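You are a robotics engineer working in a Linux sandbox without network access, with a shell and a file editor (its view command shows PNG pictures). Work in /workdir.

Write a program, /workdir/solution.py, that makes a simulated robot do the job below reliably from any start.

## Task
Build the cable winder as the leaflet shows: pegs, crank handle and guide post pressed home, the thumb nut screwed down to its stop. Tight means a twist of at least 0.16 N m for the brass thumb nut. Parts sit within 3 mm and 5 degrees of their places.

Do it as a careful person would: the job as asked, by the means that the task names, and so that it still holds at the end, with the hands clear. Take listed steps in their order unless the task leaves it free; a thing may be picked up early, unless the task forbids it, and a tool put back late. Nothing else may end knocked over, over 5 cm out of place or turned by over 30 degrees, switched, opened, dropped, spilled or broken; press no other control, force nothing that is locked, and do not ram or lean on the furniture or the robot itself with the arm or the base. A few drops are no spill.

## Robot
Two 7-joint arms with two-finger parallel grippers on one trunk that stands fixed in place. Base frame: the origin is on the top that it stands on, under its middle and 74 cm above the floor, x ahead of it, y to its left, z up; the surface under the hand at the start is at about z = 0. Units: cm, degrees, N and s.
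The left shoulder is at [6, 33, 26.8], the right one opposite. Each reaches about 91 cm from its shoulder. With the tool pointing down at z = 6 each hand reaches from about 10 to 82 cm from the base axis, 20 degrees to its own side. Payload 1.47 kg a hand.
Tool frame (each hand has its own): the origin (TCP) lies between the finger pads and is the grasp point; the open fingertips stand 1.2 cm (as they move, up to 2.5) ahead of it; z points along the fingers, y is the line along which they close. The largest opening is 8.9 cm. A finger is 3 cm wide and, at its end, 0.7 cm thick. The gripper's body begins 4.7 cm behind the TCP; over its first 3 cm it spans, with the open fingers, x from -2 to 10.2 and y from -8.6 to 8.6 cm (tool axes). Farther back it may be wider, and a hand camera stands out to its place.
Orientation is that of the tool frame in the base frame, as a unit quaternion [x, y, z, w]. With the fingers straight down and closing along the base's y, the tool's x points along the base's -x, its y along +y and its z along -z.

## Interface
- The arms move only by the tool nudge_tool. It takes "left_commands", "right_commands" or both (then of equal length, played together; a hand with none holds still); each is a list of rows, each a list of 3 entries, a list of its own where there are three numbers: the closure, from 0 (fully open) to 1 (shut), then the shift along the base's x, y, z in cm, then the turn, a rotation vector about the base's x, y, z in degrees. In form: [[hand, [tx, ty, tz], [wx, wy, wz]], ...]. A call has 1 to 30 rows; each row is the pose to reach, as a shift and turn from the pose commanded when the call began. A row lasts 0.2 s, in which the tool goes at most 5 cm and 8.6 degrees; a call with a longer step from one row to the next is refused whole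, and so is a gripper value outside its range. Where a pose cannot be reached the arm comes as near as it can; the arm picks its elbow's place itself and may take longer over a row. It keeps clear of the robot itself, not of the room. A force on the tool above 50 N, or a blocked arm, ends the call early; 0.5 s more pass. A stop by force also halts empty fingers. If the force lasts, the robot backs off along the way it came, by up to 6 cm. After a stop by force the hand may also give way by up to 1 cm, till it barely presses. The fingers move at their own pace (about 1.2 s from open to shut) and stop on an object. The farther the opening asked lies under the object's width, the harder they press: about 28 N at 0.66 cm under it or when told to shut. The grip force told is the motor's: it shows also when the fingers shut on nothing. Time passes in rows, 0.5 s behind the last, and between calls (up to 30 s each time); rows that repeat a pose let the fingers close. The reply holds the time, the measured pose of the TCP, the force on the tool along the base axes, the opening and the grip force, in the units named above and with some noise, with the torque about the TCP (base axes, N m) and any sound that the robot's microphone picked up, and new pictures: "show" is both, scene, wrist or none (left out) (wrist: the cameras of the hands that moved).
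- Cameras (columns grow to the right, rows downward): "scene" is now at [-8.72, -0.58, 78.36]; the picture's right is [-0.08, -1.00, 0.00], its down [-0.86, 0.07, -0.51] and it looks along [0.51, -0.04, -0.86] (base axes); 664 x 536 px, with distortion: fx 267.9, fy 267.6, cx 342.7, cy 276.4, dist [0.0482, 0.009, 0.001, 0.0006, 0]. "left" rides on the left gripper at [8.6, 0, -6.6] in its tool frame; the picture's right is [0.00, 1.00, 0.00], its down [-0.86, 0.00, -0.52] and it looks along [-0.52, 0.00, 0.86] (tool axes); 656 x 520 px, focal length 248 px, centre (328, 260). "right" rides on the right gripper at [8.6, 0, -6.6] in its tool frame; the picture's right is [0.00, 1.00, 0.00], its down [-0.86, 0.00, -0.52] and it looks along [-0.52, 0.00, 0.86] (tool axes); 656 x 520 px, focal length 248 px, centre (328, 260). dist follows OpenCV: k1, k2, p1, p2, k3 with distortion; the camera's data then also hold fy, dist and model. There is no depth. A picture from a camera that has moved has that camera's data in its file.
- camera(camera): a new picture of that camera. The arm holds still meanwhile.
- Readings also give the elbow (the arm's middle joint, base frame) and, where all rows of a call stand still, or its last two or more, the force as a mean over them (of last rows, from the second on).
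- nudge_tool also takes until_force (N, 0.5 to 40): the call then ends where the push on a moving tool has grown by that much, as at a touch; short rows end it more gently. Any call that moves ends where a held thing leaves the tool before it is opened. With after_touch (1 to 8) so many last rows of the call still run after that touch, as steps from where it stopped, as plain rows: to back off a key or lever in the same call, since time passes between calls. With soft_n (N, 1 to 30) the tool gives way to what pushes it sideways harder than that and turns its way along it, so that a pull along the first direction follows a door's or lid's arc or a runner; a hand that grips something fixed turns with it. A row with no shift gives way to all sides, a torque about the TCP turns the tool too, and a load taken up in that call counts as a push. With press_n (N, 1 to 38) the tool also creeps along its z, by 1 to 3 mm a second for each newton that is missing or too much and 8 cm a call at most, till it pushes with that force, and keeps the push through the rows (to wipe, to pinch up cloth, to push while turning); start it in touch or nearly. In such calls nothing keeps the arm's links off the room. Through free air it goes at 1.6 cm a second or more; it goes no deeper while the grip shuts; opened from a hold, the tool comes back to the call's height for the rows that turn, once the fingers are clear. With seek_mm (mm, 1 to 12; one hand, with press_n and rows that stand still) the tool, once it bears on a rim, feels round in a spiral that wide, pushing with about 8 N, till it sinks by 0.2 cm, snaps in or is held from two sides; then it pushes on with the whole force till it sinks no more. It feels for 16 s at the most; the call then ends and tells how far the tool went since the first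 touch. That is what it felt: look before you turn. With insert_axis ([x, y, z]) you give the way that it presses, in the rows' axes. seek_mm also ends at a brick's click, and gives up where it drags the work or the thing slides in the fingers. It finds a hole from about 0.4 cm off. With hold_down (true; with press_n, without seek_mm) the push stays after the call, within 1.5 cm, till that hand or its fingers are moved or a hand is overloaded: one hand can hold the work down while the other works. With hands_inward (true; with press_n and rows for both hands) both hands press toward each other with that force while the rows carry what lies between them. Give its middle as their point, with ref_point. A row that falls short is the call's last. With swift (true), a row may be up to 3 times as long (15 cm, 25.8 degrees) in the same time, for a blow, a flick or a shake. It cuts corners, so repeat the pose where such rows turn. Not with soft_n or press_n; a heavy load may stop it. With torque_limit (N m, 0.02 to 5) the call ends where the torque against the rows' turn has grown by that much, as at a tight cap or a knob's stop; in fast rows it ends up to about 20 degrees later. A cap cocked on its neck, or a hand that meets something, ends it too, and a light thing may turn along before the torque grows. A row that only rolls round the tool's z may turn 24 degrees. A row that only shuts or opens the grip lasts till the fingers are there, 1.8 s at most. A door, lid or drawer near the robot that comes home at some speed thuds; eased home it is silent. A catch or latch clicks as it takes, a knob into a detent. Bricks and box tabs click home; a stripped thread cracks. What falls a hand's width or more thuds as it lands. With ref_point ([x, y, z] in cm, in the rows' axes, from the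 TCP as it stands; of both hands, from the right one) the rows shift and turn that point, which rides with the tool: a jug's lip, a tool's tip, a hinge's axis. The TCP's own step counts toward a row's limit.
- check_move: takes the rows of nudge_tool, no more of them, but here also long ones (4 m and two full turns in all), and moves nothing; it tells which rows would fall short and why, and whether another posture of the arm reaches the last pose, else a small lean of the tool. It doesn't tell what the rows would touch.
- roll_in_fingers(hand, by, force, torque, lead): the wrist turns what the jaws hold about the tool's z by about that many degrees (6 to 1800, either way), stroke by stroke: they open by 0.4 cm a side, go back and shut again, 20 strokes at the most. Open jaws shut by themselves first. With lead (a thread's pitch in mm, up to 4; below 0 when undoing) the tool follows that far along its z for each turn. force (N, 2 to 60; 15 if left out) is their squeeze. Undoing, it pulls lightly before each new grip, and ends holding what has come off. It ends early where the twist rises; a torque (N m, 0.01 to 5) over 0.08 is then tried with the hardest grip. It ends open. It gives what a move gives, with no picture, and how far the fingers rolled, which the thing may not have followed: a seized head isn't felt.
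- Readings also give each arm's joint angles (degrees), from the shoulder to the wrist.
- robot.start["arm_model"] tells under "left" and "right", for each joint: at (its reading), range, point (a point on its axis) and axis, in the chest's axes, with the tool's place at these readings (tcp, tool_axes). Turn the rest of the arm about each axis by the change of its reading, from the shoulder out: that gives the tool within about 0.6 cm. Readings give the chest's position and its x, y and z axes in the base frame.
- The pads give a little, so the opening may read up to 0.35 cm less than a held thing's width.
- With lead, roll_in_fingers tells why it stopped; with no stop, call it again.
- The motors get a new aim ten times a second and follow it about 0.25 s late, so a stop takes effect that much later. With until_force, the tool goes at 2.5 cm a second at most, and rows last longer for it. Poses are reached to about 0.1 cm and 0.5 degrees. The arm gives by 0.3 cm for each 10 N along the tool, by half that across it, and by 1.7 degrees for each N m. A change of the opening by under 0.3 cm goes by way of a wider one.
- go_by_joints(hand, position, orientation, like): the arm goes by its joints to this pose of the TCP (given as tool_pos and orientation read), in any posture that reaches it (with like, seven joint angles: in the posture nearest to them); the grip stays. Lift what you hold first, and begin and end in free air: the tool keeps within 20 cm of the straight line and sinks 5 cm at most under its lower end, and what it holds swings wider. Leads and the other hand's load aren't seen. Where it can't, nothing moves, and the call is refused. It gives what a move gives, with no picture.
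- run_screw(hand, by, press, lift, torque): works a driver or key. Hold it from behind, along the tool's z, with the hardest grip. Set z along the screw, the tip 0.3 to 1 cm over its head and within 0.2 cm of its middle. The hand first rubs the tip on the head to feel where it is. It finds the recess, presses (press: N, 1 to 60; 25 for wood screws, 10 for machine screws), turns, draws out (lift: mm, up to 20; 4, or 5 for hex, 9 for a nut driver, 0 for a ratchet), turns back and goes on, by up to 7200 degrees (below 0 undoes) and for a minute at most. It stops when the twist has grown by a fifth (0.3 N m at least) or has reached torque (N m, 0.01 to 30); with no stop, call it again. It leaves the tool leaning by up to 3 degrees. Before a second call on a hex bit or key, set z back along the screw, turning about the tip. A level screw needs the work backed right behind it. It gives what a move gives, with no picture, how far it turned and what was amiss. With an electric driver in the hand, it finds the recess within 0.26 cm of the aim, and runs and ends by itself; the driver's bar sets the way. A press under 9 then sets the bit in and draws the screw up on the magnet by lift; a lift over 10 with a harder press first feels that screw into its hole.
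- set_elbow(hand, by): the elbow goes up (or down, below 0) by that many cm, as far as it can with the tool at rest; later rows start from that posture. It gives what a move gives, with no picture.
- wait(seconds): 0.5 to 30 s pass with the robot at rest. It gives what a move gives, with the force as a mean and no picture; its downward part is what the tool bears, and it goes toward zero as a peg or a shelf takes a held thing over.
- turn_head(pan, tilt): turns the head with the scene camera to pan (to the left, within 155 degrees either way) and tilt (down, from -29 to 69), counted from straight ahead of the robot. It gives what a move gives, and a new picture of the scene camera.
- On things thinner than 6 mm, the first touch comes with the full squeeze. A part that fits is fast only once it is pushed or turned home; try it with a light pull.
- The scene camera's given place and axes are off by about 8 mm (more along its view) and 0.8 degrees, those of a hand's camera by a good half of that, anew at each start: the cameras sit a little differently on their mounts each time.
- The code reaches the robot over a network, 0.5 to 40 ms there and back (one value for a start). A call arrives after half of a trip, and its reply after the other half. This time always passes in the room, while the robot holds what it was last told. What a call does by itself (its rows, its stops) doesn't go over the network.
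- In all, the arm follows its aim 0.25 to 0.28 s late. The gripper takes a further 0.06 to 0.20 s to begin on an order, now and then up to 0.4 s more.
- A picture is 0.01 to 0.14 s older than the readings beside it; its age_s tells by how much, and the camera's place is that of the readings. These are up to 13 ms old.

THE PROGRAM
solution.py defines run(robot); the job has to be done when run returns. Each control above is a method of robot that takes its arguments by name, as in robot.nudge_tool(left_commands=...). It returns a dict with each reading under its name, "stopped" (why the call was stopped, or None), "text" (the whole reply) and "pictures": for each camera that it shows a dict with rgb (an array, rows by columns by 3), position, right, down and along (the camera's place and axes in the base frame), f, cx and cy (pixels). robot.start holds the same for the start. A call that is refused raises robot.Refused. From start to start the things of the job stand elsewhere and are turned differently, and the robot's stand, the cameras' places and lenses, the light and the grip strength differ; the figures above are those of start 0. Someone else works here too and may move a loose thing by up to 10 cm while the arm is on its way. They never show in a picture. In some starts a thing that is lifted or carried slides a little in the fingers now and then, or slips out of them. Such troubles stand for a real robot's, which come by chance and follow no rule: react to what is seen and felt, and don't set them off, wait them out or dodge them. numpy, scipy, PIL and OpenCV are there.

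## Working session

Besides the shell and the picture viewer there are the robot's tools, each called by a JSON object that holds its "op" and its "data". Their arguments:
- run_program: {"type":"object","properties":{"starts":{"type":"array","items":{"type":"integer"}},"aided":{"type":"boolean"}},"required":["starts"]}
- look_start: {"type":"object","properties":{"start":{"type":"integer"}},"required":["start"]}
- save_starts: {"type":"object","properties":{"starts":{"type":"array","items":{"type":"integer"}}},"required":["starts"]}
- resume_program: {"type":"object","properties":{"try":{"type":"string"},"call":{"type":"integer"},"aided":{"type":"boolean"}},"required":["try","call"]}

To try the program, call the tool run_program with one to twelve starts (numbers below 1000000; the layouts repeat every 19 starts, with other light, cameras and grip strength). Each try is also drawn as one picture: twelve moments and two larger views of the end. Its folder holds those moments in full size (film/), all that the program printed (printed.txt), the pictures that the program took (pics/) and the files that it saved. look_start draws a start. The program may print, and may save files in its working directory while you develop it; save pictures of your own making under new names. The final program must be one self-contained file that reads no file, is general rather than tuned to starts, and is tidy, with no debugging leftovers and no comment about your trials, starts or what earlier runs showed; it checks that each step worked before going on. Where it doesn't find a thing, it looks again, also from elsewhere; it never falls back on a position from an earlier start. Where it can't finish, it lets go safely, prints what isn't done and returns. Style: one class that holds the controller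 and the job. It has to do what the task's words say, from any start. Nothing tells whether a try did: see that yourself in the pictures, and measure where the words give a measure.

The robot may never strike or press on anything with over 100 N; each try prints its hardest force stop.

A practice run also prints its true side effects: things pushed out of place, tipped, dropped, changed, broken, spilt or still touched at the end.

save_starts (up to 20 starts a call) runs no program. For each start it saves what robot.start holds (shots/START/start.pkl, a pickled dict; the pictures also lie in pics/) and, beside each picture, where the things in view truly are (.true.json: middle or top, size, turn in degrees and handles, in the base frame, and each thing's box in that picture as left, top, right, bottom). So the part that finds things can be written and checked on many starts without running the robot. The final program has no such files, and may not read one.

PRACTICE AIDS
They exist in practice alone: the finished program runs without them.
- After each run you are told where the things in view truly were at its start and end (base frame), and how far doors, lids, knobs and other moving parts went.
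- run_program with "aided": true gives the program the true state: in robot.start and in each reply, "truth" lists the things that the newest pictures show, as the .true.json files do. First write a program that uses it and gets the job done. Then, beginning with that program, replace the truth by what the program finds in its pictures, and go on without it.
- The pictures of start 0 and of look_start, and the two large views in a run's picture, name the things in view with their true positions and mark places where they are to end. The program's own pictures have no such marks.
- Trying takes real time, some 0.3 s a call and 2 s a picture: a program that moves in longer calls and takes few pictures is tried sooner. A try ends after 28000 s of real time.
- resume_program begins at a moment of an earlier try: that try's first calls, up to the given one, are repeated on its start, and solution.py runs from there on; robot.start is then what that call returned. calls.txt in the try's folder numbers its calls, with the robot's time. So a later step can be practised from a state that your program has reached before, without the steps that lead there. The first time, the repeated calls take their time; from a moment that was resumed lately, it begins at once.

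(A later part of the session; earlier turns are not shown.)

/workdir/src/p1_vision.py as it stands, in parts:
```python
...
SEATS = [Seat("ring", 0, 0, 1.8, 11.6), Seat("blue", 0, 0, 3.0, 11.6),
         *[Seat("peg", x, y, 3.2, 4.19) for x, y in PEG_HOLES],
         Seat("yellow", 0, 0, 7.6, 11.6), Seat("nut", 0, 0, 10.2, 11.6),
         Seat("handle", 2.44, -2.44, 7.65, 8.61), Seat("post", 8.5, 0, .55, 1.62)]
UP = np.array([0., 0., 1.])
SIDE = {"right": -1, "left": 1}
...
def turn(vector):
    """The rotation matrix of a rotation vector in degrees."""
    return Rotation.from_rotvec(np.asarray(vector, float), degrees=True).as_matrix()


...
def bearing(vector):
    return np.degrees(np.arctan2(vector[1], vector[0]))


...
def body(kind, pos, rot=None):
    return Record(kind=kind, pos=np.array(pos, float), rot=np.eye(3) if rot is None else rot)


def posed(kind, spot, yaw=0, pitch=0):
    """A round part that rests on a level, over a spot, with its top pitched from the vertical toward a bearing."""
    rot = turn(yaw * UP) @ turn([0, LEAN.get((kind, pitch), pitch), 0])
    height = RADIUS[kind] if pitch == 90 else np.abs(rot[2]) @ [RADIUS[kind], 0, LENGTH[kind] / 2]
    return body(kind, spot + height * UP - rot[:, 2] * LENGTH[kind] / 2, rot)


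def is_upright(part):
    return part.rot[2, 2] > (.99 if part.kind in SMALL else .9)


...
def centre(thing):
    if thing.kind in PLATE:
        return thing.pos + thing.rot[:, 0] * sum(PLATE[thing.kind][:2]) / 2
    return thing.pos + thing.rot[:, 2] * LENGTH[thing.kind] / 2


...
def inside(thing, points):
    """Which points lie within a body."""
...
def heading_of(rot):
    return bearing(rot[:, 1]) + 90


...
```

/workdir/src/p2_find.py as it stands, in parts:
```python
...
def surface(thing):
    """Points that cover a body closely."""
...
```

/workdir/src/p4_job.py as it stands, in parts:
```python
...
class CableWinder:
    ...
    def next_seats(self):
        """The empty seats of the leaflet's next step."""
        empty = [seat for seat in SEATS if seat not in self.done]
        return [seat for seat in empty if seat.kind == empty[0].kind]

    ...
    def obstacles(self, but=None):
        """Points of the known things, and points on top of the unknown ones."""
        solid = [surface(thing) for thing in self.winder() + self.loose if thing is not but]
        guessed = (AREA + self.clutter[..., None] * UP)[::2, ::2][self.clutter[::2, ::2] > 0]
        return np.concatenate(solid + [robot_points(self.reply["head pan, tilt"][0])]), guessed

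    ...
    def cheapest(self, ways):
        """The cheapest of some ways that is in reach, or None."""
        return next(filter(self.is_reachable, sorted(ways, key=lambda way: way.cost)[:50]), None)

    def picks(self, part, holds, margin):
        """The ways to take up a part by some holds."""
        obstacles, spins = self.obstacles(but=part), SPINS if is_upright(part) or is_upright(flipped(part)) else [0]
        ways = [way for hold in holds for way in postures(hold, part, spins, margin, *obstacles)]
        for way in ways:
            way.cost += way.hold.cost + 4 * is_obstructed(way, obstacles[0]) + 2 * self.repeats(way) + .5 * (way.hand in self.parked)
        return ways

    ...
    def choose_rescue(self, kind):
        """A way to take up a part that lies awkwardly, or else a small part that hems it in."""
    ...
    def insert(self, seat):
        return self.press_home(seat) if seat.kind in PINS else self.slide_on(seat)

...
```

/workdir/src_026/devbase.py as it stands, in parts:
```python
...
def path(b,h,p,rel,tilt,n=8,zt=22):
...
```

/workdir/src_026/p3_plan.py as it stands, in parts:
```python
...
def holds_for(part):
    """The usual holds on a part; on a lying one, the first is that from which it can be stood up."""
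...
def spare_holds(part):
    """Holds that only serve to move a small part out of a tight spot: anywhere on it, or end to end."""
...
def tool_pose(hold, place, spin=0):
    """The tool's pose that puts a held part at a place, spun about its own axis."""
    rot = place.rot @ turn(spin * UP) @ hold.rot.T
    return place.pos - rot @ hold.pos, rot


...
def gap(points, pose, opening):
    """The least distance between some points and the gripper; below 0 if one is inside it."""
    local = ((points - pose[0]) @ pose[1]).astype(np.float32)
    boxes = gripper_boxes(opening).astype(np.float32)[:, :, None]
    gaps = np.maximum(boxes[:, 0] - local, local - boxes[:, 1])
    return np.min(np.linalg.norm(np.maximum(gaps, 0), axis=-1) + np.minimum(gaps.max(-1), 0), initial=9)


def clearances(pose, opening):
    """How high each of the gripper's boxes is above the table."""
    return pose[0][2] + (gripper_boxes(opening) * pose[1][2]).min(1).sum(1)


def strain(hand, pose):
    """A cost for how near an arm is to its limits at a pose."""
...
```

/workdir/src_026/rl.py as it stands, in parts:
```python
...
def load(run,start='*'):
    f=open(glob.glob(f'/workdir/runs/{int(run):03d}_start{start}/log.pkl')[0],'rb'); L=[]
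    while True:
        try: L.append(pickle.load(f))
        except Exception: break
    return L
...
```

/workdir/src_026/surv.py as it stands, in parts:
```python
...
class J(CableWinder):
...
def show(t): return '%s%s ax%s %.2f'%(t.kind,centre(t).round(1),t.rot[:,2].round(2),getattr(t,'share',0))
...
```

```bash
cd /workdir && cat src/p1_vision.py
```

```text
"""Build the cable winder: ring, blue disc, four pegs, yellow disc, nut, handle, post.

Lengths are in cm, angles in degrees and forces in N.  Every part is found by fitting its
outline to the hand cameras' pictures, and the same fit calibrates those cameras.
"""
from collections import namedtuple
from functools import cache
from itertools import product
from types import SimpleNamespace as Record

import cv2
import numpy as np
from scipy.ndimage import distance_transform_edt
from scipy.spatial.distance import cdist
from scipy.spatial.transform import Rotation

# ---------------------------------------------------------------------------- the parts

# Turned outlines as (radius, height), from the underside round to the top.
PROFILE = {
    "peg": [(0, 0), (.37, 0), (.37, 1.0), (.7, 1.0), (.7, 4.26), (.39, 4.26), (.39, 4.86), (.16, 5.28), (0, 5.28)],
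    "handle": [(0, 0), (.34, 0), (.34, .97), (.59, .97), (.59, 2.55), (.79, 3.15), (.79, 4.96), (.43, 5.3), (0, 5.3)],
    "post": [(0, 0), (.36, 0), (.36, 1.13), (.69, 1.13), (.69, 4.2), (.89, 4.4), (.89, 4.55), (.45, 5.2), (.45, 5.5),
             (.89, 6.0), (.89, 6.91), (.71, 7.1), (0, 7.1)],
    "ring": [(.42, 0), (1.38, 0), (1.38, 1.18), (.42, 1.18)],
    "nut": [(.43, 0), (.8, 0), (.8, .35), (1.46, .35), (1.46, 1.41), (.43, 1.41)],
    "blue": [(.43, 0), (4.59, 0), (4.59, 1.19), (1.1, 1.19), (1.1, 3.2), (.43, 3.2)],
    "yellow": [(.43, 0), (4.6, 0), (4.6, 1.01), (1.1, 1.01), (1.1, 2.45), (.43, 2.45)],
    "foot": [(0, 1.62), (.39, 1.62), (.39, 11.35), (.2, 11.6), (0, 11.6)],
}
# Plates as (lowest x, highest x, half width, height, corner radius); the foot's origin is its axle.
PLATE = {"foot": (-5.35, 10.27, 4.81, 1.62, .8), "block": (-6.8, 6.8, 5.0, 1.8, .05)}
# Holes as (x, y, height of the mouth, radius).
PEG_HOLES = [(3, 0), (0, 3), (-3, 0), (0, -3)]
HOLES = {
    "blue": [(x, y, 1.11, .42) for x, y in PEG_HOLES],
    "yellow": [(x, y, .97, .45) for x, y in PEG_HOLES] + [(2.44, -2.44, .97, .38)],
    "foot": [(8.5, 0, 1.54, .43)],
    "block": [(x, y, 1.8, .45) for x in (-4.4, 0, 4.4) for y in (-2.6, 2.6)],
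}
LENGTH = {kind: profile[-1][1] for kind, profile in PROFILE.items()}
RADIUS = {kind: max(profile)[0] for kind, profile in PROFILE.items()}
FACE = {"foot": 1.62, "block": 1.8, "blue": 1.19, "yellow": 1.01}
DISCS = ("blue", "yellow")
PINS = ("post", "handle", "peg")
SMALL = ("ring", "nut", *PINS)
LEAN = {("post", 90): 86.7}  # a lying post rests on its thick head, so its pitch is a little less

# The leaflet's steps: where each part's underside ends, and the height at which it meets its axle or hole.
Seat = namedtuple("Seat", "kind x y z entry")
SEATS = [Seat("ring", 0, 0, 1.8, 11.6), Seat("blue", 0, 0, 3.0, 11.6),
         *[Seat("peg", x, y, 3.2, 4.19) for x, y in PEG_HOLES],
         Seat("yellow", 0, 0, 7.6, 11.6), Seat("nut", 0, 0, 10.2, 11.6),
         Seat("handle", 2.44, -2.44, 7.65, 8.61), Seat("post", 8.5, 0, .55, 1.62)]

UP = np.array([0., 0., 1.])
SIDE = {"right": -1, "left": 1}
SHOULDER = {"left": np.array([6, 33, 26.8]), "right": np.array([6, -33, 26.8])}
CAMERA = np.array([8.64, 0, -6.6])
MOUNT_SPREAD = [.4, .4, .6, .5, .5, .5]  # how far a hand camera may be shifted and turned on its mount


# ---------------------------------------------------------------------------- geometry

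def turn(vector):
    """The rotation matrix of a rotation vector in degrees."""
    return Rotation.from_rotvec(np.asarray(vector, float), degrees=True).as_matrix()


def turn_between(start, end):
    """The rotation vector, in base axes and degrees, that takes one attitude to another."""
    return Rotation.from_matrix(end @ start.T).as_rotvec(degrees=True)


def unit(vector):
    return vector / np.maximum(np.linalg.norm(vector, axis=-1, keepdims=True), 1e-9)


def bearing(vector):
    return np.degrees(np.arctan2(vector[1], vector[0]))


def wrap(angle, period=360):
    return (angle + period / 2) % period - period / 2


def body(kind, pos, rot=None):
    return Record(kind=kind, pos=np.array(pos, float), rot=np.eye(3) if rot is None else rot)


def posed(kind, spot, yaw=0, pitch=0):
    """A round part that rests on a level, over a spot, with its top pitched from the vertical toward a bearing."""
    rot = turn(yaw * UP) @ turn([0, LEAN.get((kind, pitch), pitch), 0])
    height = RADIUS[kind] if pitch == 90 else np.abs(rot[2]) @ [RADIUS[kind], 0, LENGTH[kind] / 2]
    return body(kind, spot + height * UP - rot[:, 2] * LENGTH[kind] / 2, rot)


def is_upright(part):
    return part.rot[2, 2] > (.99 if part.kind in SMALL else .9)


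def is_lying(part):
    return abs(part.rot[2, 2]) < .1


def centre(thing):
    if thing.kind in PLATE:
        return thing.pos + thing.rot[:, 0] * sum(PLATE[thing.kind][:2]) / 2
    return thing.pos + thing.rot[:, 2] * LENGTH[thing.kind] / 2


def turned(thing, vector):
    """A body turned about its middle by a rotation vector."""
    return body(thing.kind, centre(thing) + turn(vector) @ (thing.pos - centre(thing)), turn(vector) @ thing.rot)


def flipped(part):
    """A part turned end for end."""
    return turned(part, 180 * (UP if is_lying(part) else part.rot[:, 0]))


def shifted(thing, change):
    """A body moved by x, y and z and turned about the vertical."""
    return body(thing.kind, thing.pos + change[:3], turn(change[3] * UP) @ thing.rot)


def inside(thing, points):
    """Which points lie within a body."""
    x, y, z = np.moveaxis((points - thing.pos) @ thing.rot, -1, 0)
    within = np.zeros(x.shape, bool)
    if thing.kind in PROFILE:
        radii, heights = np.array(PROFILE[thing.kind][1:-1]).T
        limit = np.interp(z, heights + 1e-6 * np.arange(len(heights)), radii, 0, 0)
        within |= (np.hypot(x, y) < limit) & (np.hypot(x, y) >= PROFILE[thing.kind][0][0])
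    if thing.kind in PLATE:
        low, high, half, top, corner = PLATE[thing.kind]
        along = np.maximum(np.abs(x - (low + high) / 2) - (high - low) / 2 + corner, 0)
        within |= (np.hypot(along, np.maximum(np.abs(y) - half + corner, 0)) < corner) & (z > 0) & (z < top)
    return within


def circle(x, y, z, radius, count):
    """Points on a level circle, their tangents and their outward directions."""
    angle = (np.arange(count) + .5) * 2 * np.pi / count
    outward = np.stack([np.cos(angle), np.sin(angle), 0 * angle], 1)
    return np.array([x, y, z]) + radius * outward, np.cross(UP, outward), outward


def turned_edges(profile, eye):
    """The outline and the sharp rims of a turned shape, as (points, tangents, outward) triples."""
    corners = np.array(profile, float)
    steps = np.diff(corners, axis=0)
    normals = unit(np.stack([steps[:, 1], -steps[:, 0]], 1))
    reach, toward = np.hypot(eye[0], eye[1]), np.arctan2(eye[1], eye[0])
    edges = []
    for (radius, z), step, (out, up) in zip(corners, steps, normals):
        cosine = (radius - up * (eye[2] - z) / out) / max(reach, 1e-6) if out > .3 else 2
        if abs(cosine) < .97:
            count = max(1, round(np.hypot(*step) / .2))
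            for angle in toward + np.arccos(cosine) * np.array([-1, 1]):
                plane = np.array([[np.cos(angle), np.sin(angle), 0], UP])
                points = ([radius, z] + np.outer((np.arange(count) + .5) / count, step)) @ plane
                edges.append((points, np.tile(unit(step) @ plane, (count, 1)), np.tile([out, up] @ plane, (count, 1))))
    for (radius, z), below, above in zip(corners[1:], normals, normals[1:]):
        if below[0] * above[1] - below[1] * above[0] > .05:
            points, tangents, outward = circle(0, 0, z, radius, int(12 + 20 * radius))
            faces = [n[0] * outward + n[1] * UP for n in (below, above)]
            front = [np.sum(face * (eye - points), 1) > 0 for face in faces]
            keep = (front[0] | front[1]) if below @ above < .3 else (front[0] ^ front[1])
            edges.append((points[keep], tangents[keep], unit(faces[0] + faces[1])[keep]))
    bore, top = corners[-1]
    if bore > 0 and eye[2] > top:
        edges.append(circle(0, 0, top, bore, 16)[:2] + (np.tile(UP, (16, 1)),))
    return edges


def plate_edges(plate):
    low, high, half, top, corner = plate
    ends = np.array([[low, -half, top], [high, -half, top], [high, half, top], [low, half, top]])
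    edges = []
    for start, end in zip(ends, np.roll(ends, -1, 0)):
        along = unit(end - start)
        points = start + np.outer(np.arange(corner + .2, np.linalg.norm(end - start) - corner, .4), along)
        edges.append((points, np.tile(along, (len(points), 1)), np.tile(unit(np.cross(along, UP) + UP), (len(points), 1))))
    return edges


def model_edges(kind, eye):
    """The edges that a part shows to an eye, all in the part's own frame."""
    edges = turned_edges(PROFILE[kind], eye) if kind in PROFILE else []
    if kind in PLATE:
        edges += plate_edges(PLATE[kind])
    for x, y, z, radius in HOLES.get(kind, []):
        edges.append(circle(x, y, z, radius, 16)[:2] + (np.tile(5 * UP, (16, 1)),))
    return [np.concatenate(column) for column in zip(*edges)]


# ---------------------------------------------------------------------------- the gripper

def fingertip(opening):
    """How far the fingertips stand ahead of the TCP."""
    return float(np.interp(opening, [0, 1.3, 2.2, 3.6, 5, 6.2, 7.5, 8.9], [2.48, 2.56, 2.56, 2.5, 2.34, 2.12, 1.78, 1.28]))


def gripper_boxes(opening):
    """Fingers, links, housing, wrist and camera as (low corner, high corner) in the tool frame."""
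    tip, half = fingertip(opening), opening / 2
    side = [((-1.5, half, tip - 2.2), (1.5, half + .75, tip)),
            ((-1.55, half, tip - 3.8), (1.55, half + 1.3, tip - 2.2)),
            ((-1.7, min(half, 2.5), -4.7), (1.7, half + 2.9, tip - 3.8)),
            ((-1.7, half + 1, -9), (1.7, 5.8 + .6 * half, -3))]
    mirrored = [((lo[0], -hi[1], lo[2]), (hi[0], -lo[1], hi[2])) for lo, hi in side]
    return np.array(side + mirrored + [((-2, -5, -9), (2, 5, -4.7)), ((-3.8, -5.5, -28), (3.6, 5.5, -6.2)),
                                       ((-5.7, -2.5, -28), (4.5, 2.5, -7)), ((3.6, -2.2, -11), (10.3, 2.2, -6))])


def attitude(heading, tilt=0):
    """The tool pointing down with its camera toward a heading; a tilt above 0 raises the camera."""
    return turn([0, 0, heading]) @ turn([0, -tilt, 0]) @ np.diag([1., -1., -1.])


def heading_of(rot):
    return bearing(rot[:, 1]) + 90


def polar(hand, pose):
    """A pose as radius and bearing from the shoulder, height, and the camera's swing away from that bearing."""
    offset = pose[0] - SHOULDER[hand]
    return np.array([np.hypot(*offset[:2]), bearing(offset), pose[0][2], wrap(heading_of(pose[1]) - bearing(offset))])


def arc(hand, start, end):
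    """Poses that lead round the shoulder to an end pose, so that the wrist never winds through its stop."""
    first, last = polar(hand, start), polar(hand, end)
    leans = [turn([0, 0, -heading_of(rot)]) @ rot for _, rot in (start, end)]
    count = int(1 + np.max(np.abs(last - first) / [60, 30, 60, 60]))
    poses = []
    for share in np.arange(1, count) / count:
        radius, angle, height, swing = first + share * (last - first)
        x, y, _ = SHOULDER[hand] + turn([0, 0, angle])[:, 0] * radius
        rot = turn([0, 0, angle + swing]) @ turn(share * turn_between(*leans)) @ leans[0]
        poses.append((np.array([min(x, max(start[0][0], end[0][0], 36)), y, height]), rot))
    return poses + [end]


def subdivide(poses, length, angle):
    """The poses after the first, with others between them so that no step is longer than given."""
    steps = []
    for (start, start_rot), (end, end_rot) in zip(poses, poses[1:]):
        twist = turn_between(start_rot, end_rot)
        count = int(1 + max(np.linalg.norm(end - start) / length, np.linalg.norm(twist) / angle))
        steps += [(start + share * (end - start), turn(share * twist) @ start_rot)
                  for share in np.arange(1, count + 1) / count]
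    return steps


# ---------------------------------------------------------------------------- pictures

def pixels(view, local):
    """The pixels of points given in a camera's own axes."""
    flat = local[..., :2] / np.maximum(local[..., 2:], .5)
    if view.dist is not None:
        square = np.sum(flat ** 2, -1, keepdims=True)
        flat = flat * (1 + view.dist[0] * square + view.dist[1] * square ** 2)
    return flat * view.focal + view.centre


def project(view, points):
    return pixels(view, (points - view.eye) @ view.axes)


def on_level(view, spots, height):
    """Where the rays through some pixels meet a level plane."""
    matrix = np.array([[view.focal[0], 0, view.centre[0]], [0, view.focal[1], view.centre[1]], [0, 0, 1]])
    flat = cv2.undistortPoints(np.array(spots, float).reshape(-1, 1, 2), matrix, view.dist)[:, 0]
    rays = np.column_stack([flat, np.ones(len(flat))]) @ view.axes.T
    return view.eye + rays * (height - view.eye[2]) / np.minimum(rays[:, 2:], -1e-3)


def sample(image, spots):
    """An image's values at fractional pixels."""
    flat = spots.reshape(-1, 2).astype(np.float32)
    padded = np.pad(flat, ((0, -len(flat) % 1024 + 1024), (0, 0))).reshape(-1, 1024, 2)
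    values = cv2.remap(image, padded, None, cv2.INTER_LINEAR, borderMode=cv2.BORDER_REPLICATE)
    return values.reshape(-1, *image.shape[2:])[:len(flat)].reshape(spots.shape[:-1] + image.shape[2:])


def hidden(points, eye, blockers):
    """Which points some bodies hide from an eye."""
    steps = np.concatenate([np.arange(.08, 2, .12), np.arange(2, 14, .3)])
    path = points[:, None] + unit(eye - points)[:, None] * steps[:, None]
    return np.any([inside(thing, path).any(1) for thing in blockers], 0)


def in_sight(view, points, blockers=()):
    """Which points are in a picture, hidden neither by its own gripper nor by the given bodies."""
    spots = project(view, points)
    seen = ((points - view.eye) @ view.axes[:, 2] > 2) & np.all((spots > 4) & (spots < view.size - 5), 1)
    if view.hand:
        eye = (view.eye - view.tool_pos) @ view.tool_rot
        rays = (points - view.eye) @ view.tool_rot + 1e-9
        hits = (view.boxes[:, :, None] - eye) / rays
        enter, leave = hits.min(1).max(-1), hits.max(1).min(-1)
        seen &= ~np.any((enter < leave) & (enter < 1) & (leave > 0), 0)
    return seen & ~hidden(points, view.eye, blockers) if blockers else seen


def visible_edges(view, thing, others=()):
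    """A body's edge points in its own frame, with their pixels and their normals in the picture."""
    points, tangents, outward = model_edges(thing.kind, (view.eye - thing.pos) @ thing.rot)
    world = thing.pos + points @ thing.rot.T
    seen = in_sight(view, world + .04 * outward @ thing.rot.T, [thing, *others])
    spots = project(view, world[seen])
    along = unit(project(view, world[seen] + .01 * tangents[seen] @ thing.rot.T) - spots)
    return points[seen], spots, along[:, ::-1] * [1, -1]


def match_edges(view, spots, normals, reach):
    """For each model point, the offset along its normal to the likeliest edge, and its contrast."""
    offsets = np.arange(-reach - 1.5, reach + 1.51, .5)
    lines = spots[:, None] + normals[:, None] * offsets[:, None]
    colours = sum(sample(view.image, lines + side * normals[:, None, ::-1] * [1, -1]) for side in (-1, 0, 1)) / 3
    change = np.linalg.norm(colours[:, 2:] - colours[:, :-2], axis=-1)
    contrast = change / (np.linalg.norm(colours[:, 1:-1], axis=-1) + 40)
    middle, offsets = change[:, 1:-1], offsets[2:-2]
    peaks = (middle >= change[:, :-2]) & (middle >= change[:, 2:])
    merit = peaks * np.sqrt(contrast[:, 1:-1]) * np.exp(-.5 * (offsets / reach) ** 2)
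    best, rows = merit.argmax(1), np.arange(len(spots))
    before, peak, after = (change[rows, best + i] for i in range(3))
    shift = np.clip(.5 * (before - after) / np.minimum(before - 2 * peak + after, -1e-6), -.5, .5)
    return offsets[best] + .5 * shift, contrast[rows, best + 1] * peaks[rows, best]


def fit(scene, spread, reaches, others=lambda x: []):
    """Fit parameters so that model edges lie on the pictures' edges.

    scene(x) lists (view, body) pairs and others(x) the bodies that may hide them; spread is how far each
    parameter is expected to be from 0, and reaches how many pixels away an edge is sought in each round.
    The result holds x, its standard errors, and for each pair the share of edge points found.
    """
    spread = np.array(spread, float)
    x = np.zeros(len(spread))
    for reach in reaches:
        targets = []
        for view, thing in scene(x):
            points, spots, normals = visible_edges(view, thing, others(x))
            offsets, contrast = match_edges(view, spots, normals, reach)
            targets.append((points, normals, np.sum(spots * normals, 1) + offsets, contrast))

        def misses(x):
            return np.concatenate([np.sum(project(view, thing.pos + points @ thing.rot.T) * normals, 1) - aim
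                                   for (view, thing), (points, normals, aim, _) in zip(scene(x), targets)])

        contrast = np.concatenate([target[3] for target in targets])
        miss = misses(x)
        slopes = np.stack([(misses(x + 1e-3 * axis) - miss) / 1e-3 for axis in np.eye(len(x))], 1)
        step = np.zeros(len(x))
        for width in np.geomspace(reach, max(.35, reach / 6), 6):
            weights = np.clip(contrast / .04, 0, 1) ** 2 / (1 + ((miss + slopes @ step) / width) ** 2) ** 2
            normal = slopes.T @ (slopes * weights[:, None]) + np.diag(spread ** -2)
            step = -np.linalg.solve(normal, slopes.T @ (weights * miss) + x / spread ** 2)
        x = x + step
    found = (np.abs(miss + slopes @ step) < .8) * np.clip(contrast / .02 - .5, 0, 1)
    shares = np.split(found, np.cumsum([len(target[0]) for target in targets])[:-1])
    return Record(x=x, error=np.sqrt(np.diag(np.linalg.inv(normal))), counts=np.array([len(s) for s in shares]),
                  shares=np.array([s.sum() / max(len(s), 1) for s in shares]), share=found.sum() / max(len(found), 1))


def mounted(view, correction):
    """A hand camera's view with a correction (shift and turn, in the tool's axes) of its mount."""
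    return Record(**{**vars(view), "eye": view.tool_pos + view.tool_rot @ (CAMERA + correction[:3]),
                     "axes": turn(view.tool_rot @ correction[3:]) @ view.given_axes})


def make_view(reply, name):
    picture = reply["pictures"][name]
    axes = np.array([picture["right"], picture["down"], picture["along"]], float).T
    view = Record(hand=None, rgb=picture["rgb"], eye=np.array(picture["position"], float), axes=axes, given_axes=axes,
                  image=cv2.GaussianBlur(picture["rgb"].astype(np.float32), (0, 0), .6),
                  focal=np.array([picture["f"], picture.get("fy", picture["f"])], float),
                  centre=np.array([picture["cx"], picture["cy"]], float) - .5,
                  size=np.array(picture["rgb"].shape[1::-1]),
                  dist=np.array(picture["dist"], float) if "dist" in picture else None)
    if name != "scene":
        view.hand, view.boxes = name, gripper_boxes(reply[name + "_grip_width"] + .16)[:-1]
        view.tool_pos = np.array(reply[name + "_tool_pos"], float)
        view.tool_rot = Rotation.from_quat(reply[name + "_orientation"]).as_matrix()
    return view
```

```bash
cd /workdir && cat src/p2_find.py; cat src/surv.py t28.py sumr.sh
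```

```text
from p1_vision import *


# ---------------------------------------------------------------------------- finding things

# Colours against the table's, as the mean and spread of log brightness, log red/green and log green/blue.
TONE = {
    "table": ((0, 0, 0), (.3, .05, .06)),
    "foot": ((-.32, -.34, .03), (.45, .15, .12)),
    "block": ((-.06, .21, .32), (.4, .08, .13)),
    "blue": ((-.53, -.45, -.59), (.5, .28, .25)),
    "yellow": ((-.2, .15, 1.4), (.5, .1, .5)),
    "ring": ((-.31, .56, .76), (.5, .16, .45)),
    "nut": ((-.5, .23, 1.0), (.6, .12, .45)),
    "peg": ((.05, 0, 0), (.4, .09, .1)),
    "handle": ((-.95, 1.15, .17), (.6, .4, .35)),
    "post": ((-1.41, 0, .05), (.5, .18, .22)),
}
CELL = .5
AREA = np.stack(np.meshgrid(np.arange(-6, 72, CELL), np.arange(-68, 58, CELL), 0., indexing="ij"), -1)[:, :, 0]
UNDER_ROBOT = np.any([np.linalg.norm(AREA[..., :2] - base[:2], axis=-1) < 7 for base in (UP, *SHOULDER.values())], 0)


def prepared(view):
    """A view with its colours taken against the table's, and with the strength and direction of its edges."""
    table = AREA[20:104:3, 20:-20:3].reshape(-1, 3)
    table = table[in_sight(view, table)]
    white = np.median(sample(view.image, project(view, table)), 0) if len(table) else view.image.mean((0, 1))
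    logs = np.log(view.image / white + .03).astype(np.float32)
    view.tone = np.dstack([logs.mean(2), logs[..., 0] - logs[..., 1], logs[..., 1] - logs[..., 2]])
    soft = cv2.GaussianBlur(np.log(view.image + 25), (0, 0), .6)
    across, down = (cv2.Sobel(soft, -1, *order, scale=1 / 8) for order in ((1, 0), (0, 1)))
    products = np.dstack([np.mean(a * b, 2) for a, b in ((across, across), (across, down), (down, down))])
    view.tensor = cv2.GaussianBlur(products, (0, 0), 1)
    view.busy = cv2.GaussianBlur(np.minimum(np.sqrt(products[..., 0] + products[..., 2]) / .02, 1) ** 2, (0, 0), 4)
    view.table_seen = in_sight(view, AREA.reshape(-1, 3) + UP).reshape(AREA.shape[:2])
    return view


def likeness(view, kind, points):
    """How well the colours at some points suit a kind of thing, from 0 to 1."""
    mean, spread = TONE[kind]
    return np.exp(-.5 * np.sum(((sample(view.tone, project(view, points)) - mean) / spread) ** 2, -1))


def edginess(view, points, tangents):
    """How clearly edges run through some points along the given directions, from -1 to 1."""
    spots = project(view, points)
    x, y = np.moveaxis(unit(project(view, points + .01 * tangents) - spots), -1, 0)
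    xx, xy, yy = np.moveaxis(sample(view.tensor, spots), -1, 0)
    along = xx * x * x + 2 * xy * x * y + yy * y * y
    return (xx + yy - 2 * along) / (xx + yy + .008 ** 2)


def from_above(views, measure):
    """A measure over the table's cells, as the mean of the views that show them, the nearer counting more."""
    weights = [view.table_seen * (30 / np.linalg.norm(AREA - view.eye, axis=-1)) ** 2 for view in views]
    return sum(weight * measure(view) for weight, view in zip(weights, views)) / (sum(weights) + .05)


def flat_scores(views, kind, height=0):
    """How well a plate or a disc suits each cell of the table, for each of its turns."""
    likely = from_above(views, lambda view: likeness(view, kind, AREA + (height + FACE[kind]) * UP))
    patch = AREA[:57, :57] - AREA[28, 28] + .5 * UP
    scores = []
    for yaw in range(0, 360 if kind in PLATE else 1, 5):
        shape = inside(body(kind, [0, 0, 0], turn([0, 0, yaw])), patch).astype(np.float32)
        border = cv2.dilate(shape, np.ones((5, 5))) - shape
        scores.append(cv2.filter2D(likely, -1, shape / shape.sum() - border / border.sum()))
    return np.array(scores)


def rough_flat(views, kind, riders=()):
    """The rough place of a plate or a disc on the table, helped by the discs that ride on it; or None."""
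    scores = flat_scores(views, kind) + sum(flat_scores(views, rider.kind, rider.z) for rider in riders)
    yaw, *cell = np.unravel_index(scores.argmax(), scores.shape)
    return body(kind, AREA[tuple(cell)], turn(5 * yaw * UP)) if scores.max() > .15 else None


def turned_to_holes(views, thing):
    """A plate or a disc, turned the way in which the pictures show its holes best."""
    ways = [turned(thing, angle * thing.rot[:, 2]) for angle in range(0, 360, 180 if thing.kind in PLATE else 2)]
    points, tangents, _ = map(np.concatenate, zip(*[circle(*hole, 12) for hole in HOLES[thing.kind]]))
    points = np.concatenate([way.pos + points @ way.rot.T for way in ways])
    tangents = np.concatenate([tangents @ way.rot.T for way in ways])
    scores = sum(edginess(view, points, tangents) * in_sight(view, points) / np.sum((thing.pos - view.eye) ** 2) for view in views)
    return ways[scores.reshape(len(ways), -1).sum(1).argmax()]


def fit_mounts(views, flats, start):
    """Fit corrections of the hand cameras' mounts, and the flat things' places, to all views together.

    The result holds the corrections and the share of edges found, each for both hands.
    """
    def corrections(x):
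        return {"left": start["left"] + x[:6], "right": start["right"] + x[6:12]}

    def corrected(x):
        return [mounted(view, corrections(x)[view.hand]) for view in views]

    def placed(x):
        return [shifted(flat, np.insert(change, 2, 0)) for flat, change in zip(flats, x[12:].reshape(-1, 3))]

    for reaches in (16, 12, 8, 5, 3, 2), (6, 4, 3, 2, 1.5, 1.5):
        result = fit(lambda x: list(product(corrected(x), placed(x))), 2 * MOUNT_SPREAD + len(flats) * [.5, .5, 4], reaches)
        start, flats = corrections(result.x), [turned_to_holes(corrected(result.x), flat) for flat in placed(result.x)]
    hands = np.repeat([view.hand for view in views], len(flats))
    return Record(corrections=start, shares={hand: np.average(result.shares, weights=result.counts * (hands == hand) + 1e-6)
                                             for hand in SIDE})


def refined(views, thing, others=(), play=.3, reaches=(4, 3, 2, 1.5), propped=False):
    """A body slid and turned on its support till it suits the pictures; it carries the fit's share.

    One that is propped up on something may also rise and tip.
    """
    def moved(x):
        return shifted(turned(turned(thing, thing.rot[:, :2] @ x[4:]), x[3] * UP), [*x[:3], 0])

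    round_one = thing.kind in SMALL
    spin = 4 * (not round_one or abs(thing.rot[2, 2]) < .99)
    spread = np.maximum([play, play, .4 * propped, spin, 8 * (propped and not round_one), 8 * propped], 1e-3)
    result = fit(lambda x: list(product(views, [moved(x)])), spread, reaches, lambda x: others)
    return Record(**vars(moved(result.x)), share=result.share, count=result.counts.sum())


def footprint(thing):
    """The table's cells under a plate or a disc."""
    return inside(thing, AREA + (thing.pos[2] + .5) * UP)


def around(things, margin):
    """The table's cells within a margin of some things."""
    cells = np.zeros(AREA.shape[:2], bool)
    for thing in things:
        cells[tuple(cell_of(surface(thing)).T)] = True
    return distance_transform_edt(~cells) * CELL <= margin


def cell_of(points):
    return np.clip(np.round((points - AREA[0, 0])[..., :2] / CELL).astype(int), 0, np.array(AREA.shape[:2]) - 1)


def surface(thing):
    """Points that cover a body closely."""
    points = []
    if thing.kind in PROFILE:
        corners = np.array(PROFILE[thing.kind], float)
        for start, end in zip(corners, corners[1:]):
            for radius, z in np.linspace(start, end, int(2 + np.linalg.norm(end - start) / .5)):
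                points.append(circle(0, 0, z, radius, int(6 + 12 * radius))[0])
    if thing.kind in PLATE:
        low, high, half, top, _ = PLATE[thing.kind]
        points.append(list(product(np.linspace(low, high, 33), np.linspace(-half, half, 22), [top])))
    return thing.pos + np.concatenate(points) @ thing.rot.T


def clutter_heights(views, known):
    """A guess at the height of all that is neither table nor a known thing: the wider, the taller."""
    coloured = (from_above(views, lambda view: likeness(view, "table", AREA) ** .5) < .2) & ~around(known, .8)
    plain = from_above(views, lambda view: (likeness(view, "table", AREA) > .05) * (sample(view.busy, project(view, AREA)) < .4))
    wide = cv2.GaussianBlur(np.maximum(plain, around(known, 2)), (0, 0), 2 / CELL) < .45
    backdrop = cv2.morphologyEx(np.uint8(wide & (AREA[..., 0] > 40)), cv2.MORPH_OPEN, np.ones((5, 31)))
    wide |= np.maximum.accumulate(backdrop) > 0
    return np.maximum(3 * coloured, wide * (1 + 1.4 * CELL * distance_transform_edt(wide)))


def colour_match(view, kind, middles):
    """How well the colours round some points suit a small part."""
    reach = .6 * RADIUS[kind] if kind not in PINS else .3
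    return likeness(view, kind, middles + circle(0, 0, 0, reach, 4)[0][:, None]).mean(0)


@cache
def outlines(kind):
    """A sample of a small part's edge points and tangents, for each 10 degrees between its axis and the eye."""
    samples = []
    for angle in range(5, 180, 10):
        eye = 30 * turn([0, angle, 0])[:, 2] + UP * LENGTH[kind] / 2
        points, tangents, outward = model_edges(kind, eye)
        seen = np.flatnonzero(~hidden(points + .04 * outward, eye, [body(kind, [0, 0, 0])]))
        chosen = seen[np.linspace(0, len(seen) - 1, 32).astype(int)]
        samples.append((points[chosen] - UP * LENGTH[kind] / 2, tangents[chosen]))
    return np.array(samples)


def ridge(view, middles, along, across):
    """Whether a picture is brighter along some stretches than on both sides of them, from 0 to 1."""
    lines = middles + np.outer([-1, 0, 1], along)[:, None]
    left, middle, right = (sample(view.tone, project(view, lines + side * across))[..., 0] for side in (-1, 0, 1))
    return np.clip(np.mean(middle - np.maximum(left, right), 0) / .1, 0, 1)


def outline_scores(views, kind, middles, axis):
    """How well a small part's outline and colour suit the pictures, at many places.

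    A peg has the table's colour; one that has fallen over shows by the light along its back.
    """
    total, weights = np.zeros(len(middles)), np.full(len(middles), .7)
    for view in views:
        seen = in_sight(view, middles)
        rays = view.eye - middles[seen]
        side = unit(np.cross(axis, rays))
        frames = np.stack([np.cross(side, axis), side, 0 * side + axis], 1)
        outline = outlines(kind)[(np.degrees(np.arccos(unit(rays) @ axis)) // 10).astype(int)]
        edges = edginess(view, middles[seen, None] + outline[:, 0] @ frames, outline[:, 1] @ frames).mean(1)
        if kind == "peg" and axis[2] < .5:
            edges *= ridge(view, middles[seen], 1.1 * axis, .75 * side)
        weight = (30 / np.linalg.norm(rays, axis=1)) ** 2
        total[seen] += weight * np.maximum(edges, 0) * np.sqrt(colour_match(view, kind, middles[seen]))
        weights[seen] += weight
    return total / weights


def candidates(views, kind, cells, level, pitch):
    """Likely places of a small part that rests with a pitch at a level, over some cells."""
    middles = AREA + centre(posed(kind, level * UP, 0, pitch))
    promise = cells * from_above(views, lambda view: likeness(view, kind, middles) * sample(view.busy, project(view, middles)))
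    cells = promise > np.sort(promise, None)[-300 if kind != "peg" else -700 if pitch else -15000]
    cells = cv2.resize(cv2.dilate(np.uint8(cells), None), None, fx=2, fy=2, interpolation=cv2.INTER_NEAREST) > 0
    middles = middles[0, 0] + (np.argwhere(cells) - .5) @ np.eye(2, 3) * CELL / 2
    yaws = range(0, 360 if pitch else 1, 10)
    scores = np.array([outline_scores(views, kind, middles, posed(kind, UP, yaw, pitch).rot[:, 2]) for yaw in yaws])
    best = np.zeros(cells.shape)
    best[cells] = scores.max(0)
    peaks = ((best == cv2.dilate(best, np.ones((5, 5)))) * (best - cv2.GaussianBlur(best, (0, 0), 4)))[cells]
    return [posed(kind, [*middles[index, :2], level], yaws[scores[:, index].argmax()], pitch)
            for index in np.argsort(-peaks)[:12 if kind == "peg" else 4] if peaks[index] > .03]


def either_way(views, part, others, bias=0., propped=False):
    """A fitted small part, turned end for end if that matters and suits the pictures better."""
    if part.share < .3 or not (part.kind == "nut" or (part.kind in PINS and not is_upright(part))):
        return part
    other_way = refined(views, flipped(part), others, propped=propped)
    return other_way if other_way.share > part.share + bias else part


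def evidence(part):
    """By how much a fitted part's share of edges lies above what chance can give."""
    return part.share - .46 - 1.9 / np.sqrt(part.count) if part.count > 60 else -1


def is_plausible(views, part, others):
    """Whether a fitted small part has the right colour, and room among the other things."""
    middle = centre(part)[None]
    colours = [colour_match(view, part.kind, middle)[0] for view in views if in_sight(view, middle)[0]]
    clash = any(inside(other, middle)[0] or (other.kind != "block" and inside(other, surface(part)).mean() > .2)
                or (other.kind in SMALL and np.linalg.norm(centre(other) - middle) < 1.2) for other in others)
    return max(colours, default=0) > .35 and not clash


def resting_places(views, known):
    """Cells, level and pitch of a small part on the table, in the block's holes, on a flat thing or propped on its edge."""
    flats = [thing for thing in known if thing.kind in FACE]
    tops = [(footprint(flat), flat.pos[2] + FACE[flat.kind]) for flat in flats]
    holes = [(footprint(flat), .85) for flat in flats if flat.kind == "block"]
    covered = np.any([cells for cells, _ in tops], 0)
    table = [((clutter_heights(views, known) < 7) & ~covered & ~UNDER_ROBOT, 0)]
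    edges = [((distance_transform_edt(~covered) * CELL < 3.5) & (distance_transform_edt(covered) * CELL < 1.5), 0)]
    ways = (table + holes, 0), (table, 90), (tops, 0), (tops, 90), (edges, 72), (edges, 55), (edges, 35)
    return [(cells, level, pitch) for supports, pitch in ways for cells, level in supports]


def find_small(views, wanted, known, earlier):
    """The wanted small parts, at their earlier places or anywhere else.  A weak match counts only if no better one turns up."""
    def accept(least):
        for part in sorted(fitted, key=evidence, reverse=True):
            if part.kind in missing and evidence(part) > least and is_plausible(views, part, known + found):
                found.append(part)
                missing.remove(part.kind)

    found, missing, fitted = [], list(wanted), [refined(views, part, known) for part in earlier]
    accept(.07)
    for (cells, level, pitch), kind in product(resting_places(views, known), SMALL):
        others, propped = known + found, 0 < pitch < 90
        for guess in candidates(views, kind, cells, level, pitch) if kind in missing else []:
            fitted.append(either_way(views, refined(views, guess, others, propped=propped), others, propped=propped))
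        accept(.07)
    accept(0)
    return found


def find_flat(views, kind, known):
    """The block or a loose disc, in a list that is empty if it isn't seen.  A disc may have fallen onto something."""
    rough = rough_flat(views, kind)
    if rough is None:
        return []
    flat = refined(views, rough, known, .5, (6, 4, 2))
    if flat.share < .6 and kind in DISCS:
        guesses = [posed(kind, rough.pos + level * UP) for level in (.8, 1.7)]
        guesses += [posed(kind, rough.pos, yaw, pitch) for yaw in range(0, 360, 45) for pitch in (10, 20)]
        fitted = [refined(views, guess, known, .8, (10, 7, 4, 3, 2), propped=True) for guess in guesses]
        flat = max([flat] + [disc for disc in fitted if disc.share > flat.share + .1], key=lambda disc: disc.share)
    flat = refined(views, turned_to_holes(views, flat), known)
    return [flat] if flat.share > .5 else []
"""offline: the surveys of a try, run through the present sources"""
import sys,re,glob,time,pickle,os; sys.path.insert(0,'/workdir/src')
import p4_job as M
from p4_job import *
from replay import load,decoded
np.set_printoptions(precision=2,suppress=True,linewidth=200)
class R:
    Refused=KeyError; start={}
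class J(CableWinder):
    def can_reach(s,h,p,hold=None): return True
def surveys(run,start):
    """[(mounted count, [[calls of round 1],[round 2]..])]"""
    out=[]; n=0; cur=None
    for line in open(glob.glob(f'/workdir/runs/{int(run):03d}_start{start}/printed.txt')[0]):
        if 'is mounted' in line: n+=1
        if line.startswith('SURVEY'): cur=[[]]; out.append((n,cur))
        elif re.match('[A-Z]',line): cur=None
        elif cur is not None:
            if 'show=wrist' in line: cur[-1].append(int(line.split()[0]))
            if '* take_stock' in line: cur.append([])
    return [(n,[r for r in c if r]) for n,c in out]
def views_of(j,L,calls):
    V=[]
    for c in calls:
        r=decoded(L[c][2]); h=list(r['pictures'])[0]; V.append(prepared(mounted(make_view(r,h),j.correction[h])))
    j.reply=r
    return V
def truth(L,calls):
    T=[]
    for c in calls:
        for t in L[c][2].get('truth') or []:
            if not any(u['name']==t['name'] and np.linalg.norm(np.array(u['centre'])-t['centre'])<.5 for u in T): T.append(t)
    return T
def at_survey(run,start,k,L=None):
    """the job as it stood at the beginning of survey k (winder found), and the rounds' calls"""
    L=L or load(run,start); S=surveys(run,start); j=J(R); j.reply=decoded(L[0][2])
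    path=f'/workdir/v/cal_{run}_{start}.pkl'
    if os.path.exists(path): j.correction,j.foot=pickle.load(open(path,'rb')); j.spool=j.foot
    else:
        j.foot=j.spool=rough_flat([prepared(make_view(j.reply,'scene'))],'foot')
        V=j.calibrate(views_of(j,L,S[0][1][0])); j.find_winder(V); pickle.dump((j.correction,j.foot),open(path,'wb'))
    n,rounds=S[k]; j.started=k>0
    V=views_of(j,L,rounds[0])
    j.done=SEATS[:n] if not 2<n<6 else SEATS[:2]
    j.find_winder(V)
    if 2<n<6: j.done=j.done+[s for s in j.next_seats() if j.is_seated(V,s)]
    return j,L,rounds
def show(t): return '%s%s ax%s %.2f'%(t.kind,centre(t).round(1),t.rot[:,2].round(2),getattr(t,'share',0))
def tilt(w): return np.degrees(np.arcsin(w.pose[1][2,0]))
def way_text(w): return 'None' if w is None else '%s %s tilt %.0f swing %.0f cost %.1f spare %s width %.1f stand %s'%(w.hand,show(w.place),tilt(w),polar(w.hand,w.pose)[3],w.cost,w.hold.spare,w.hold.width,can_stand(w.hold))
import sys; sys.path.insert(0,'/workdir/src')
from surv import *
run=int(sys.argv.pop(1))
for arg in sys.argv[1:]:
    start,k=map(int,arg.split(':'))
    j,L,rounds=at_survey(run,start,k); V=[]
    print('== start',start,'survey',k,'done',len(j.done),'foot',j.foot.pos,bearing(j.foot.rot[:,0]).round(1))
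    print('  truth',[(t['name'][:12],t['centre'],t['tilt']) for t in truth(L,sum(rounds,[])) if t.get('tilt',0)>5 and t['centre'][2]<4 and t['centre'][2]>0])
    for calls in rounds:
        V+=views_of(j,L,calls); t0=time.time(); j.take_stock(V)
        print('  missing',j.missing(),'%.0fs'%(time.time()-t0),'; '.join(show(t) for t in j.loose if t.kind==j.next_seats()[0].kind))
        if not j.missing(): break
    pickle.dump((j.foot,j.spool,j.done,j.loose,j.clutter,{a:b for a,b in j.reply.items() if a!='pictures'}),open(f'v/st_{run}_{start}_{k}.pkl','wb'))
    seats=j.next_seats(); t0=time.time()
    w=j.choose_pick(seats); print('  pick',way_text(w),'%.1fs'%(time.time()-t0))
    if w is None:
        t0=time.time()
        try: print('  rescue',way_text(j.choose_rescue(seats[0].kind)),'%.1fs'%(time.time()-t0))
        except RuntimeError as e: print('  rescue',e,'%.1fs'%(time.time()-t0))
#!/bin/bash
# short account of tries: sumr.sh RUN
for d in $(ls -d /workdir/runs/$1_start* | sort -t t -k3 -n); do echo "== $(basename $d) $(tail -1 $d/calls.txt)"; grep "^Trouble\|^DROPPED\|^Not done\|^The cable\|CRASH\|Error\|^SET_DOWN\|REFUSED\|^cpu" $d/printed.txt | cut -c1-200 | uniq -c; echo "   seeks $(grep -c seek_mm $d/printed.txt), aligns $(grep -c '\* track_winder' $d/printed.txt)"; done
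```

```bash
cd /workdir && cat > t41.py <<'EOF'
import sys; sys.path.insert(0,'/workdir/src')
from surv import *
for name in sys.argv[1:]:
    j=J(R); j.foot,j.spool,j.done,j.loose,j.clutter,j.reply=pickle.load(open(f'v/st_{name}.pkl','rb'))
    print('==',name,'foot',j.foot.pos,bearing(j.foot.rot[:,0]).round(1),len(j.done))
    for t in j.loose: print('  ',show(t), 'in foot frame',((centre(t)-j.foot.pos)@j.foot.rot).round(2),(t.rot[:,2]@j.foot.rot).round(2))
    kind=j.next_seats()[0].kind
    for part in [t for t in j.loose if t.kind==kind and not is_upright(t)]:
        solid,guessed=j.obstacles(but=part)
        rows=[]
        for h in spare_holds(part):
            pose=tool_pose(h,part)
            rows.append((gap(solid,pose,h.width+.8),h.width,np.degrees(np.arcsin(pose[1][2,0])),heading_of(pose[1]),centre(h)[0],clearances(pose,h.width+.8)[-4:].min(),[strain(x,pose) for x in SIDE]))
        rows.sort(key=lambda r:-r[0])
        for r in rows[:8]: print('    gap %.2f width %.1f tilt %.0f heading %.0f off %.1f clear %.1f'%r[:6],np.round(r[6],1))
EOF
OMP_NUM_THREADS=1 python3 t41.py 27_60_6 27_64_8; ls runs/027_start60 runs/027_start60/film
```

```text
== 27_60_6 foot [25.87  1.42  0.  ] 177.0 8
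   block[ 30.9 -14.9  -0. ] ax[0. 0. 1.] 0.86 in foot frame [-5.89 16.04 -0.  ] [-0. -0.  1.]
   post[ 29.6 -25.8   0.9] ax[-0.06 -1.    0.06] 0.79 in foot frame [-5.21 27.    0.89] [0.01 1.   0.06]
   handle[32.7  1.2  0.8] ax[ 0.28 -0.96  0.  ] 0.66 in foot frame [-6.85 -0.15  0.79] [-0.33  0.94  0.  ]
    gap -0.09 width 1.6 tilt -35 heading -73 off -0.9 clear 2.1 [0.1 0.3]
    gap -0.09 width 1.6 tilt 35 heading 107 off 0.9 clear 5.6 [ 0. inf]
    gap -0.18 width 5.3 tilt -0 heading 17 off -1.0 clear 7.2 [0. 0.]
    gap -0.20 width 1.6 tilt -35 heading -73 off -0.5 clear 2.1 [0.1 0.2]
    gap -0.20 width 1.6 tilt 35 heading 107 off 0.5 clear 5.6 [ 0. inf]
    gap -0.20 width 5.3 tilt -0 heading 17 off -0.5 clear 7.2 [0. 0.]
    gap -0.22 width 5.3 tilt -35 heading 17 off 0.7 clear 1.9 [0.1 0. ]
    gap -0.22 width 5.3 tilt 35 heading 197 off -0.7 clear 5.4 [1.9 0. ]
== 27_64_8 foot [29.69  4.52  0.  ] -88.9 5
   block[ 26.5 -19.5  -0. ] ax[ 0. -0.  1.] 0.86 in foot frame [23.93 -3.68 -0.  ] [0. 0. 1.]
   yellow[34.6 20.   1.2] ax[ 0. -0.  1.] 0.83 in foot frame [-15.38   5.26   1.22] [0. 0. 1.]
   nut[43.7 -7.6  0.7] ax[0. 0. 1.] 0.79 in foot frame [12.4  13.73  0.7 ] [-0.  0.  1.]
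   post[ 9.  -9.9  3.5] ax[0. 0. 1.] 0.84 in foot frame [ 14.01 -21.     3.55] [0. 0. 1.]
   handle[13.4 -2.1  2.6] ax[0. 0. 1.] 0.84 in foot frame [  6.29 -16.39   2.65] [-0.  0.  1.]
   peg[35.3 -1.9  0.7] ax[-0.  1.  0.] 0.70 in foot frame [6.49 5.44 0.7 ] [-1.    0.02  0.  ]
    gap 0.06 width 5.3 tilt 0 heading 180 off 1.0 clear 7.2 [0.7 0.5]
    gap 0.06 width 5.3 tilt -0 heading 0 off -1.0 clear 7.2 [0. 0.]
    gap -0.26 width 5.3 tilt 0 heading 180 off 0.5 clear 7.2 [0.7 0.5]
    gap -0.26 width 5.3 tilt -18 heading 180 off 0.9 clear 5.3 [0.7 0.5]
    gap -0.26 width 5.3 tilt -0 heading 0 off -0.5 clear 7.2 [0. 0.]
    gap -0.27 width 5.3 tilt 0 heading 180 off 0.0 clear 7.2 [0.7 0.4]
    gap -0.27 width 5.3 tilt 18 heading 180 off -0.4 clear 6.7 [0.7 0.5]
    gap -0.27 width 5.3 tilt 35 heading 180 off -1.2 clear 5.4 [0.7 0.5]
runs/027_start60:
calls.txt
film
film.png
log.pkl
pics
printed.txt
solution.py

runs/027_start60/film:
00_0s.png
01_47s.png
02_122s.png
03_173s.png
04_254s.png
05_399s.png
06_539s.png
07_852s.png
08_963s.png
09_1190s.png
10_1405s.png
11_1589s.png
```

```bash
cd /workdir && cat > t42.py <<'EOF'
"""share of parts lying near the foot for which a hold is found"""
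import sys; sys.path.insert(0,'/workdir/src')
from surv import *
rng=np.random.default_rng(int(sys.argv[1])); N=int(sys.argv[2])
j=J(R); j.foot,j.spool,j.done,j.loose,j.clutter,j.reply=pickle.load(open('v/st_27_60_6.pkl','rb'))
j.clutter*=0; n=0; ok=0; t0=time.time(); res=[]
while n<N:
    k=rng.choice([2,3,4,5,8,9]); j.done=SEATS[:k]; kind=SEATS[k].kind
    j.foot=j.spool=body('foot',[rng.uniform(25,40),rng.uniform(-8,8),0],turn(rng.uniform(0,360)*UP))
    part=posed(kind,j.foot.pos+j.foot.rot@[rng.uniform(-9,14),rng.uniform(-9,9),0],rng.uniform(0,360),90)
    d=cdist(surface(part)[:,:2],surface(j.foot)[:,:2]).min()
    if inside(j.foot,surface(part)).any() or d>.5: continue
    j.loose=[part]; n+=1
    w=j.cheapest(j.picks(part,holds_for(part),1.8)); how='usual'
    if w is None:
        try: w=j.choose_rescue(kind); how='spare'
        except RuntimeError: how='NONE'
    res.append(how)
    if how=='NONE': print(how,k,kind,((centre(part)-j.foot.pos)@j.foot.rot).round(1),bearing(part.rot[:,2]@j.foot.rot).round(0),flush=True)
print({h:res.count(h) for h in set(res)},'%.0fs'%(time.time()-t0))
EOF
(OMP_NUM_THREADS=1 python3 t42.py 1 80 > v/a.txt & OMP_NUM_THREADS=1 python3 t42.py 2 80 > v/b.txt; wait); cat v/a.txt v/b.txt
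```

```text
NONE 2 peg [ 1.8 -6.1  0.7] 12.0
NONE 5 peg [-0.1  5.7  0.7] -7.0
NONE 4 peg [-0.8 -6.4  0.7] -16.0
NONE 2 peg [-0.1  6.3  0.7] -29.0
NONE 3 peg [11.6  0.2  0.7] -102.0
NONE 2 peg [3.7 6.  0.7] -167.0
NONE 2 peg [-2.7  6.6  0.7] -152.0
{'NONE': 7, 'spare': 33, 'usual': 40} 40s
NONE 4 peg [1.4 6.3 0.7] 19.0
NONE 4 peg [6.7 5.8 0.7] 10.0
NONE 3 peg [6.  6.2 0.7] -28.0
NONE 8 handle [-2.4  6.   0.8] 13.0
NONE 8 handle [ 7.2 -5.8  0.8] 4.0
NONE 8 handle [-1.1  6.5  0.8] -16.0
NONE 4 peg [11.6  2.5  0.7] 70.0
NONE 5 peg [-0.1  6.1  0.7] -160.0
NONE 4 peg [4.  6.1 0.7] -164.0
{'usual': 34, 'NONE': 9, 'spare': 37} 44s
```

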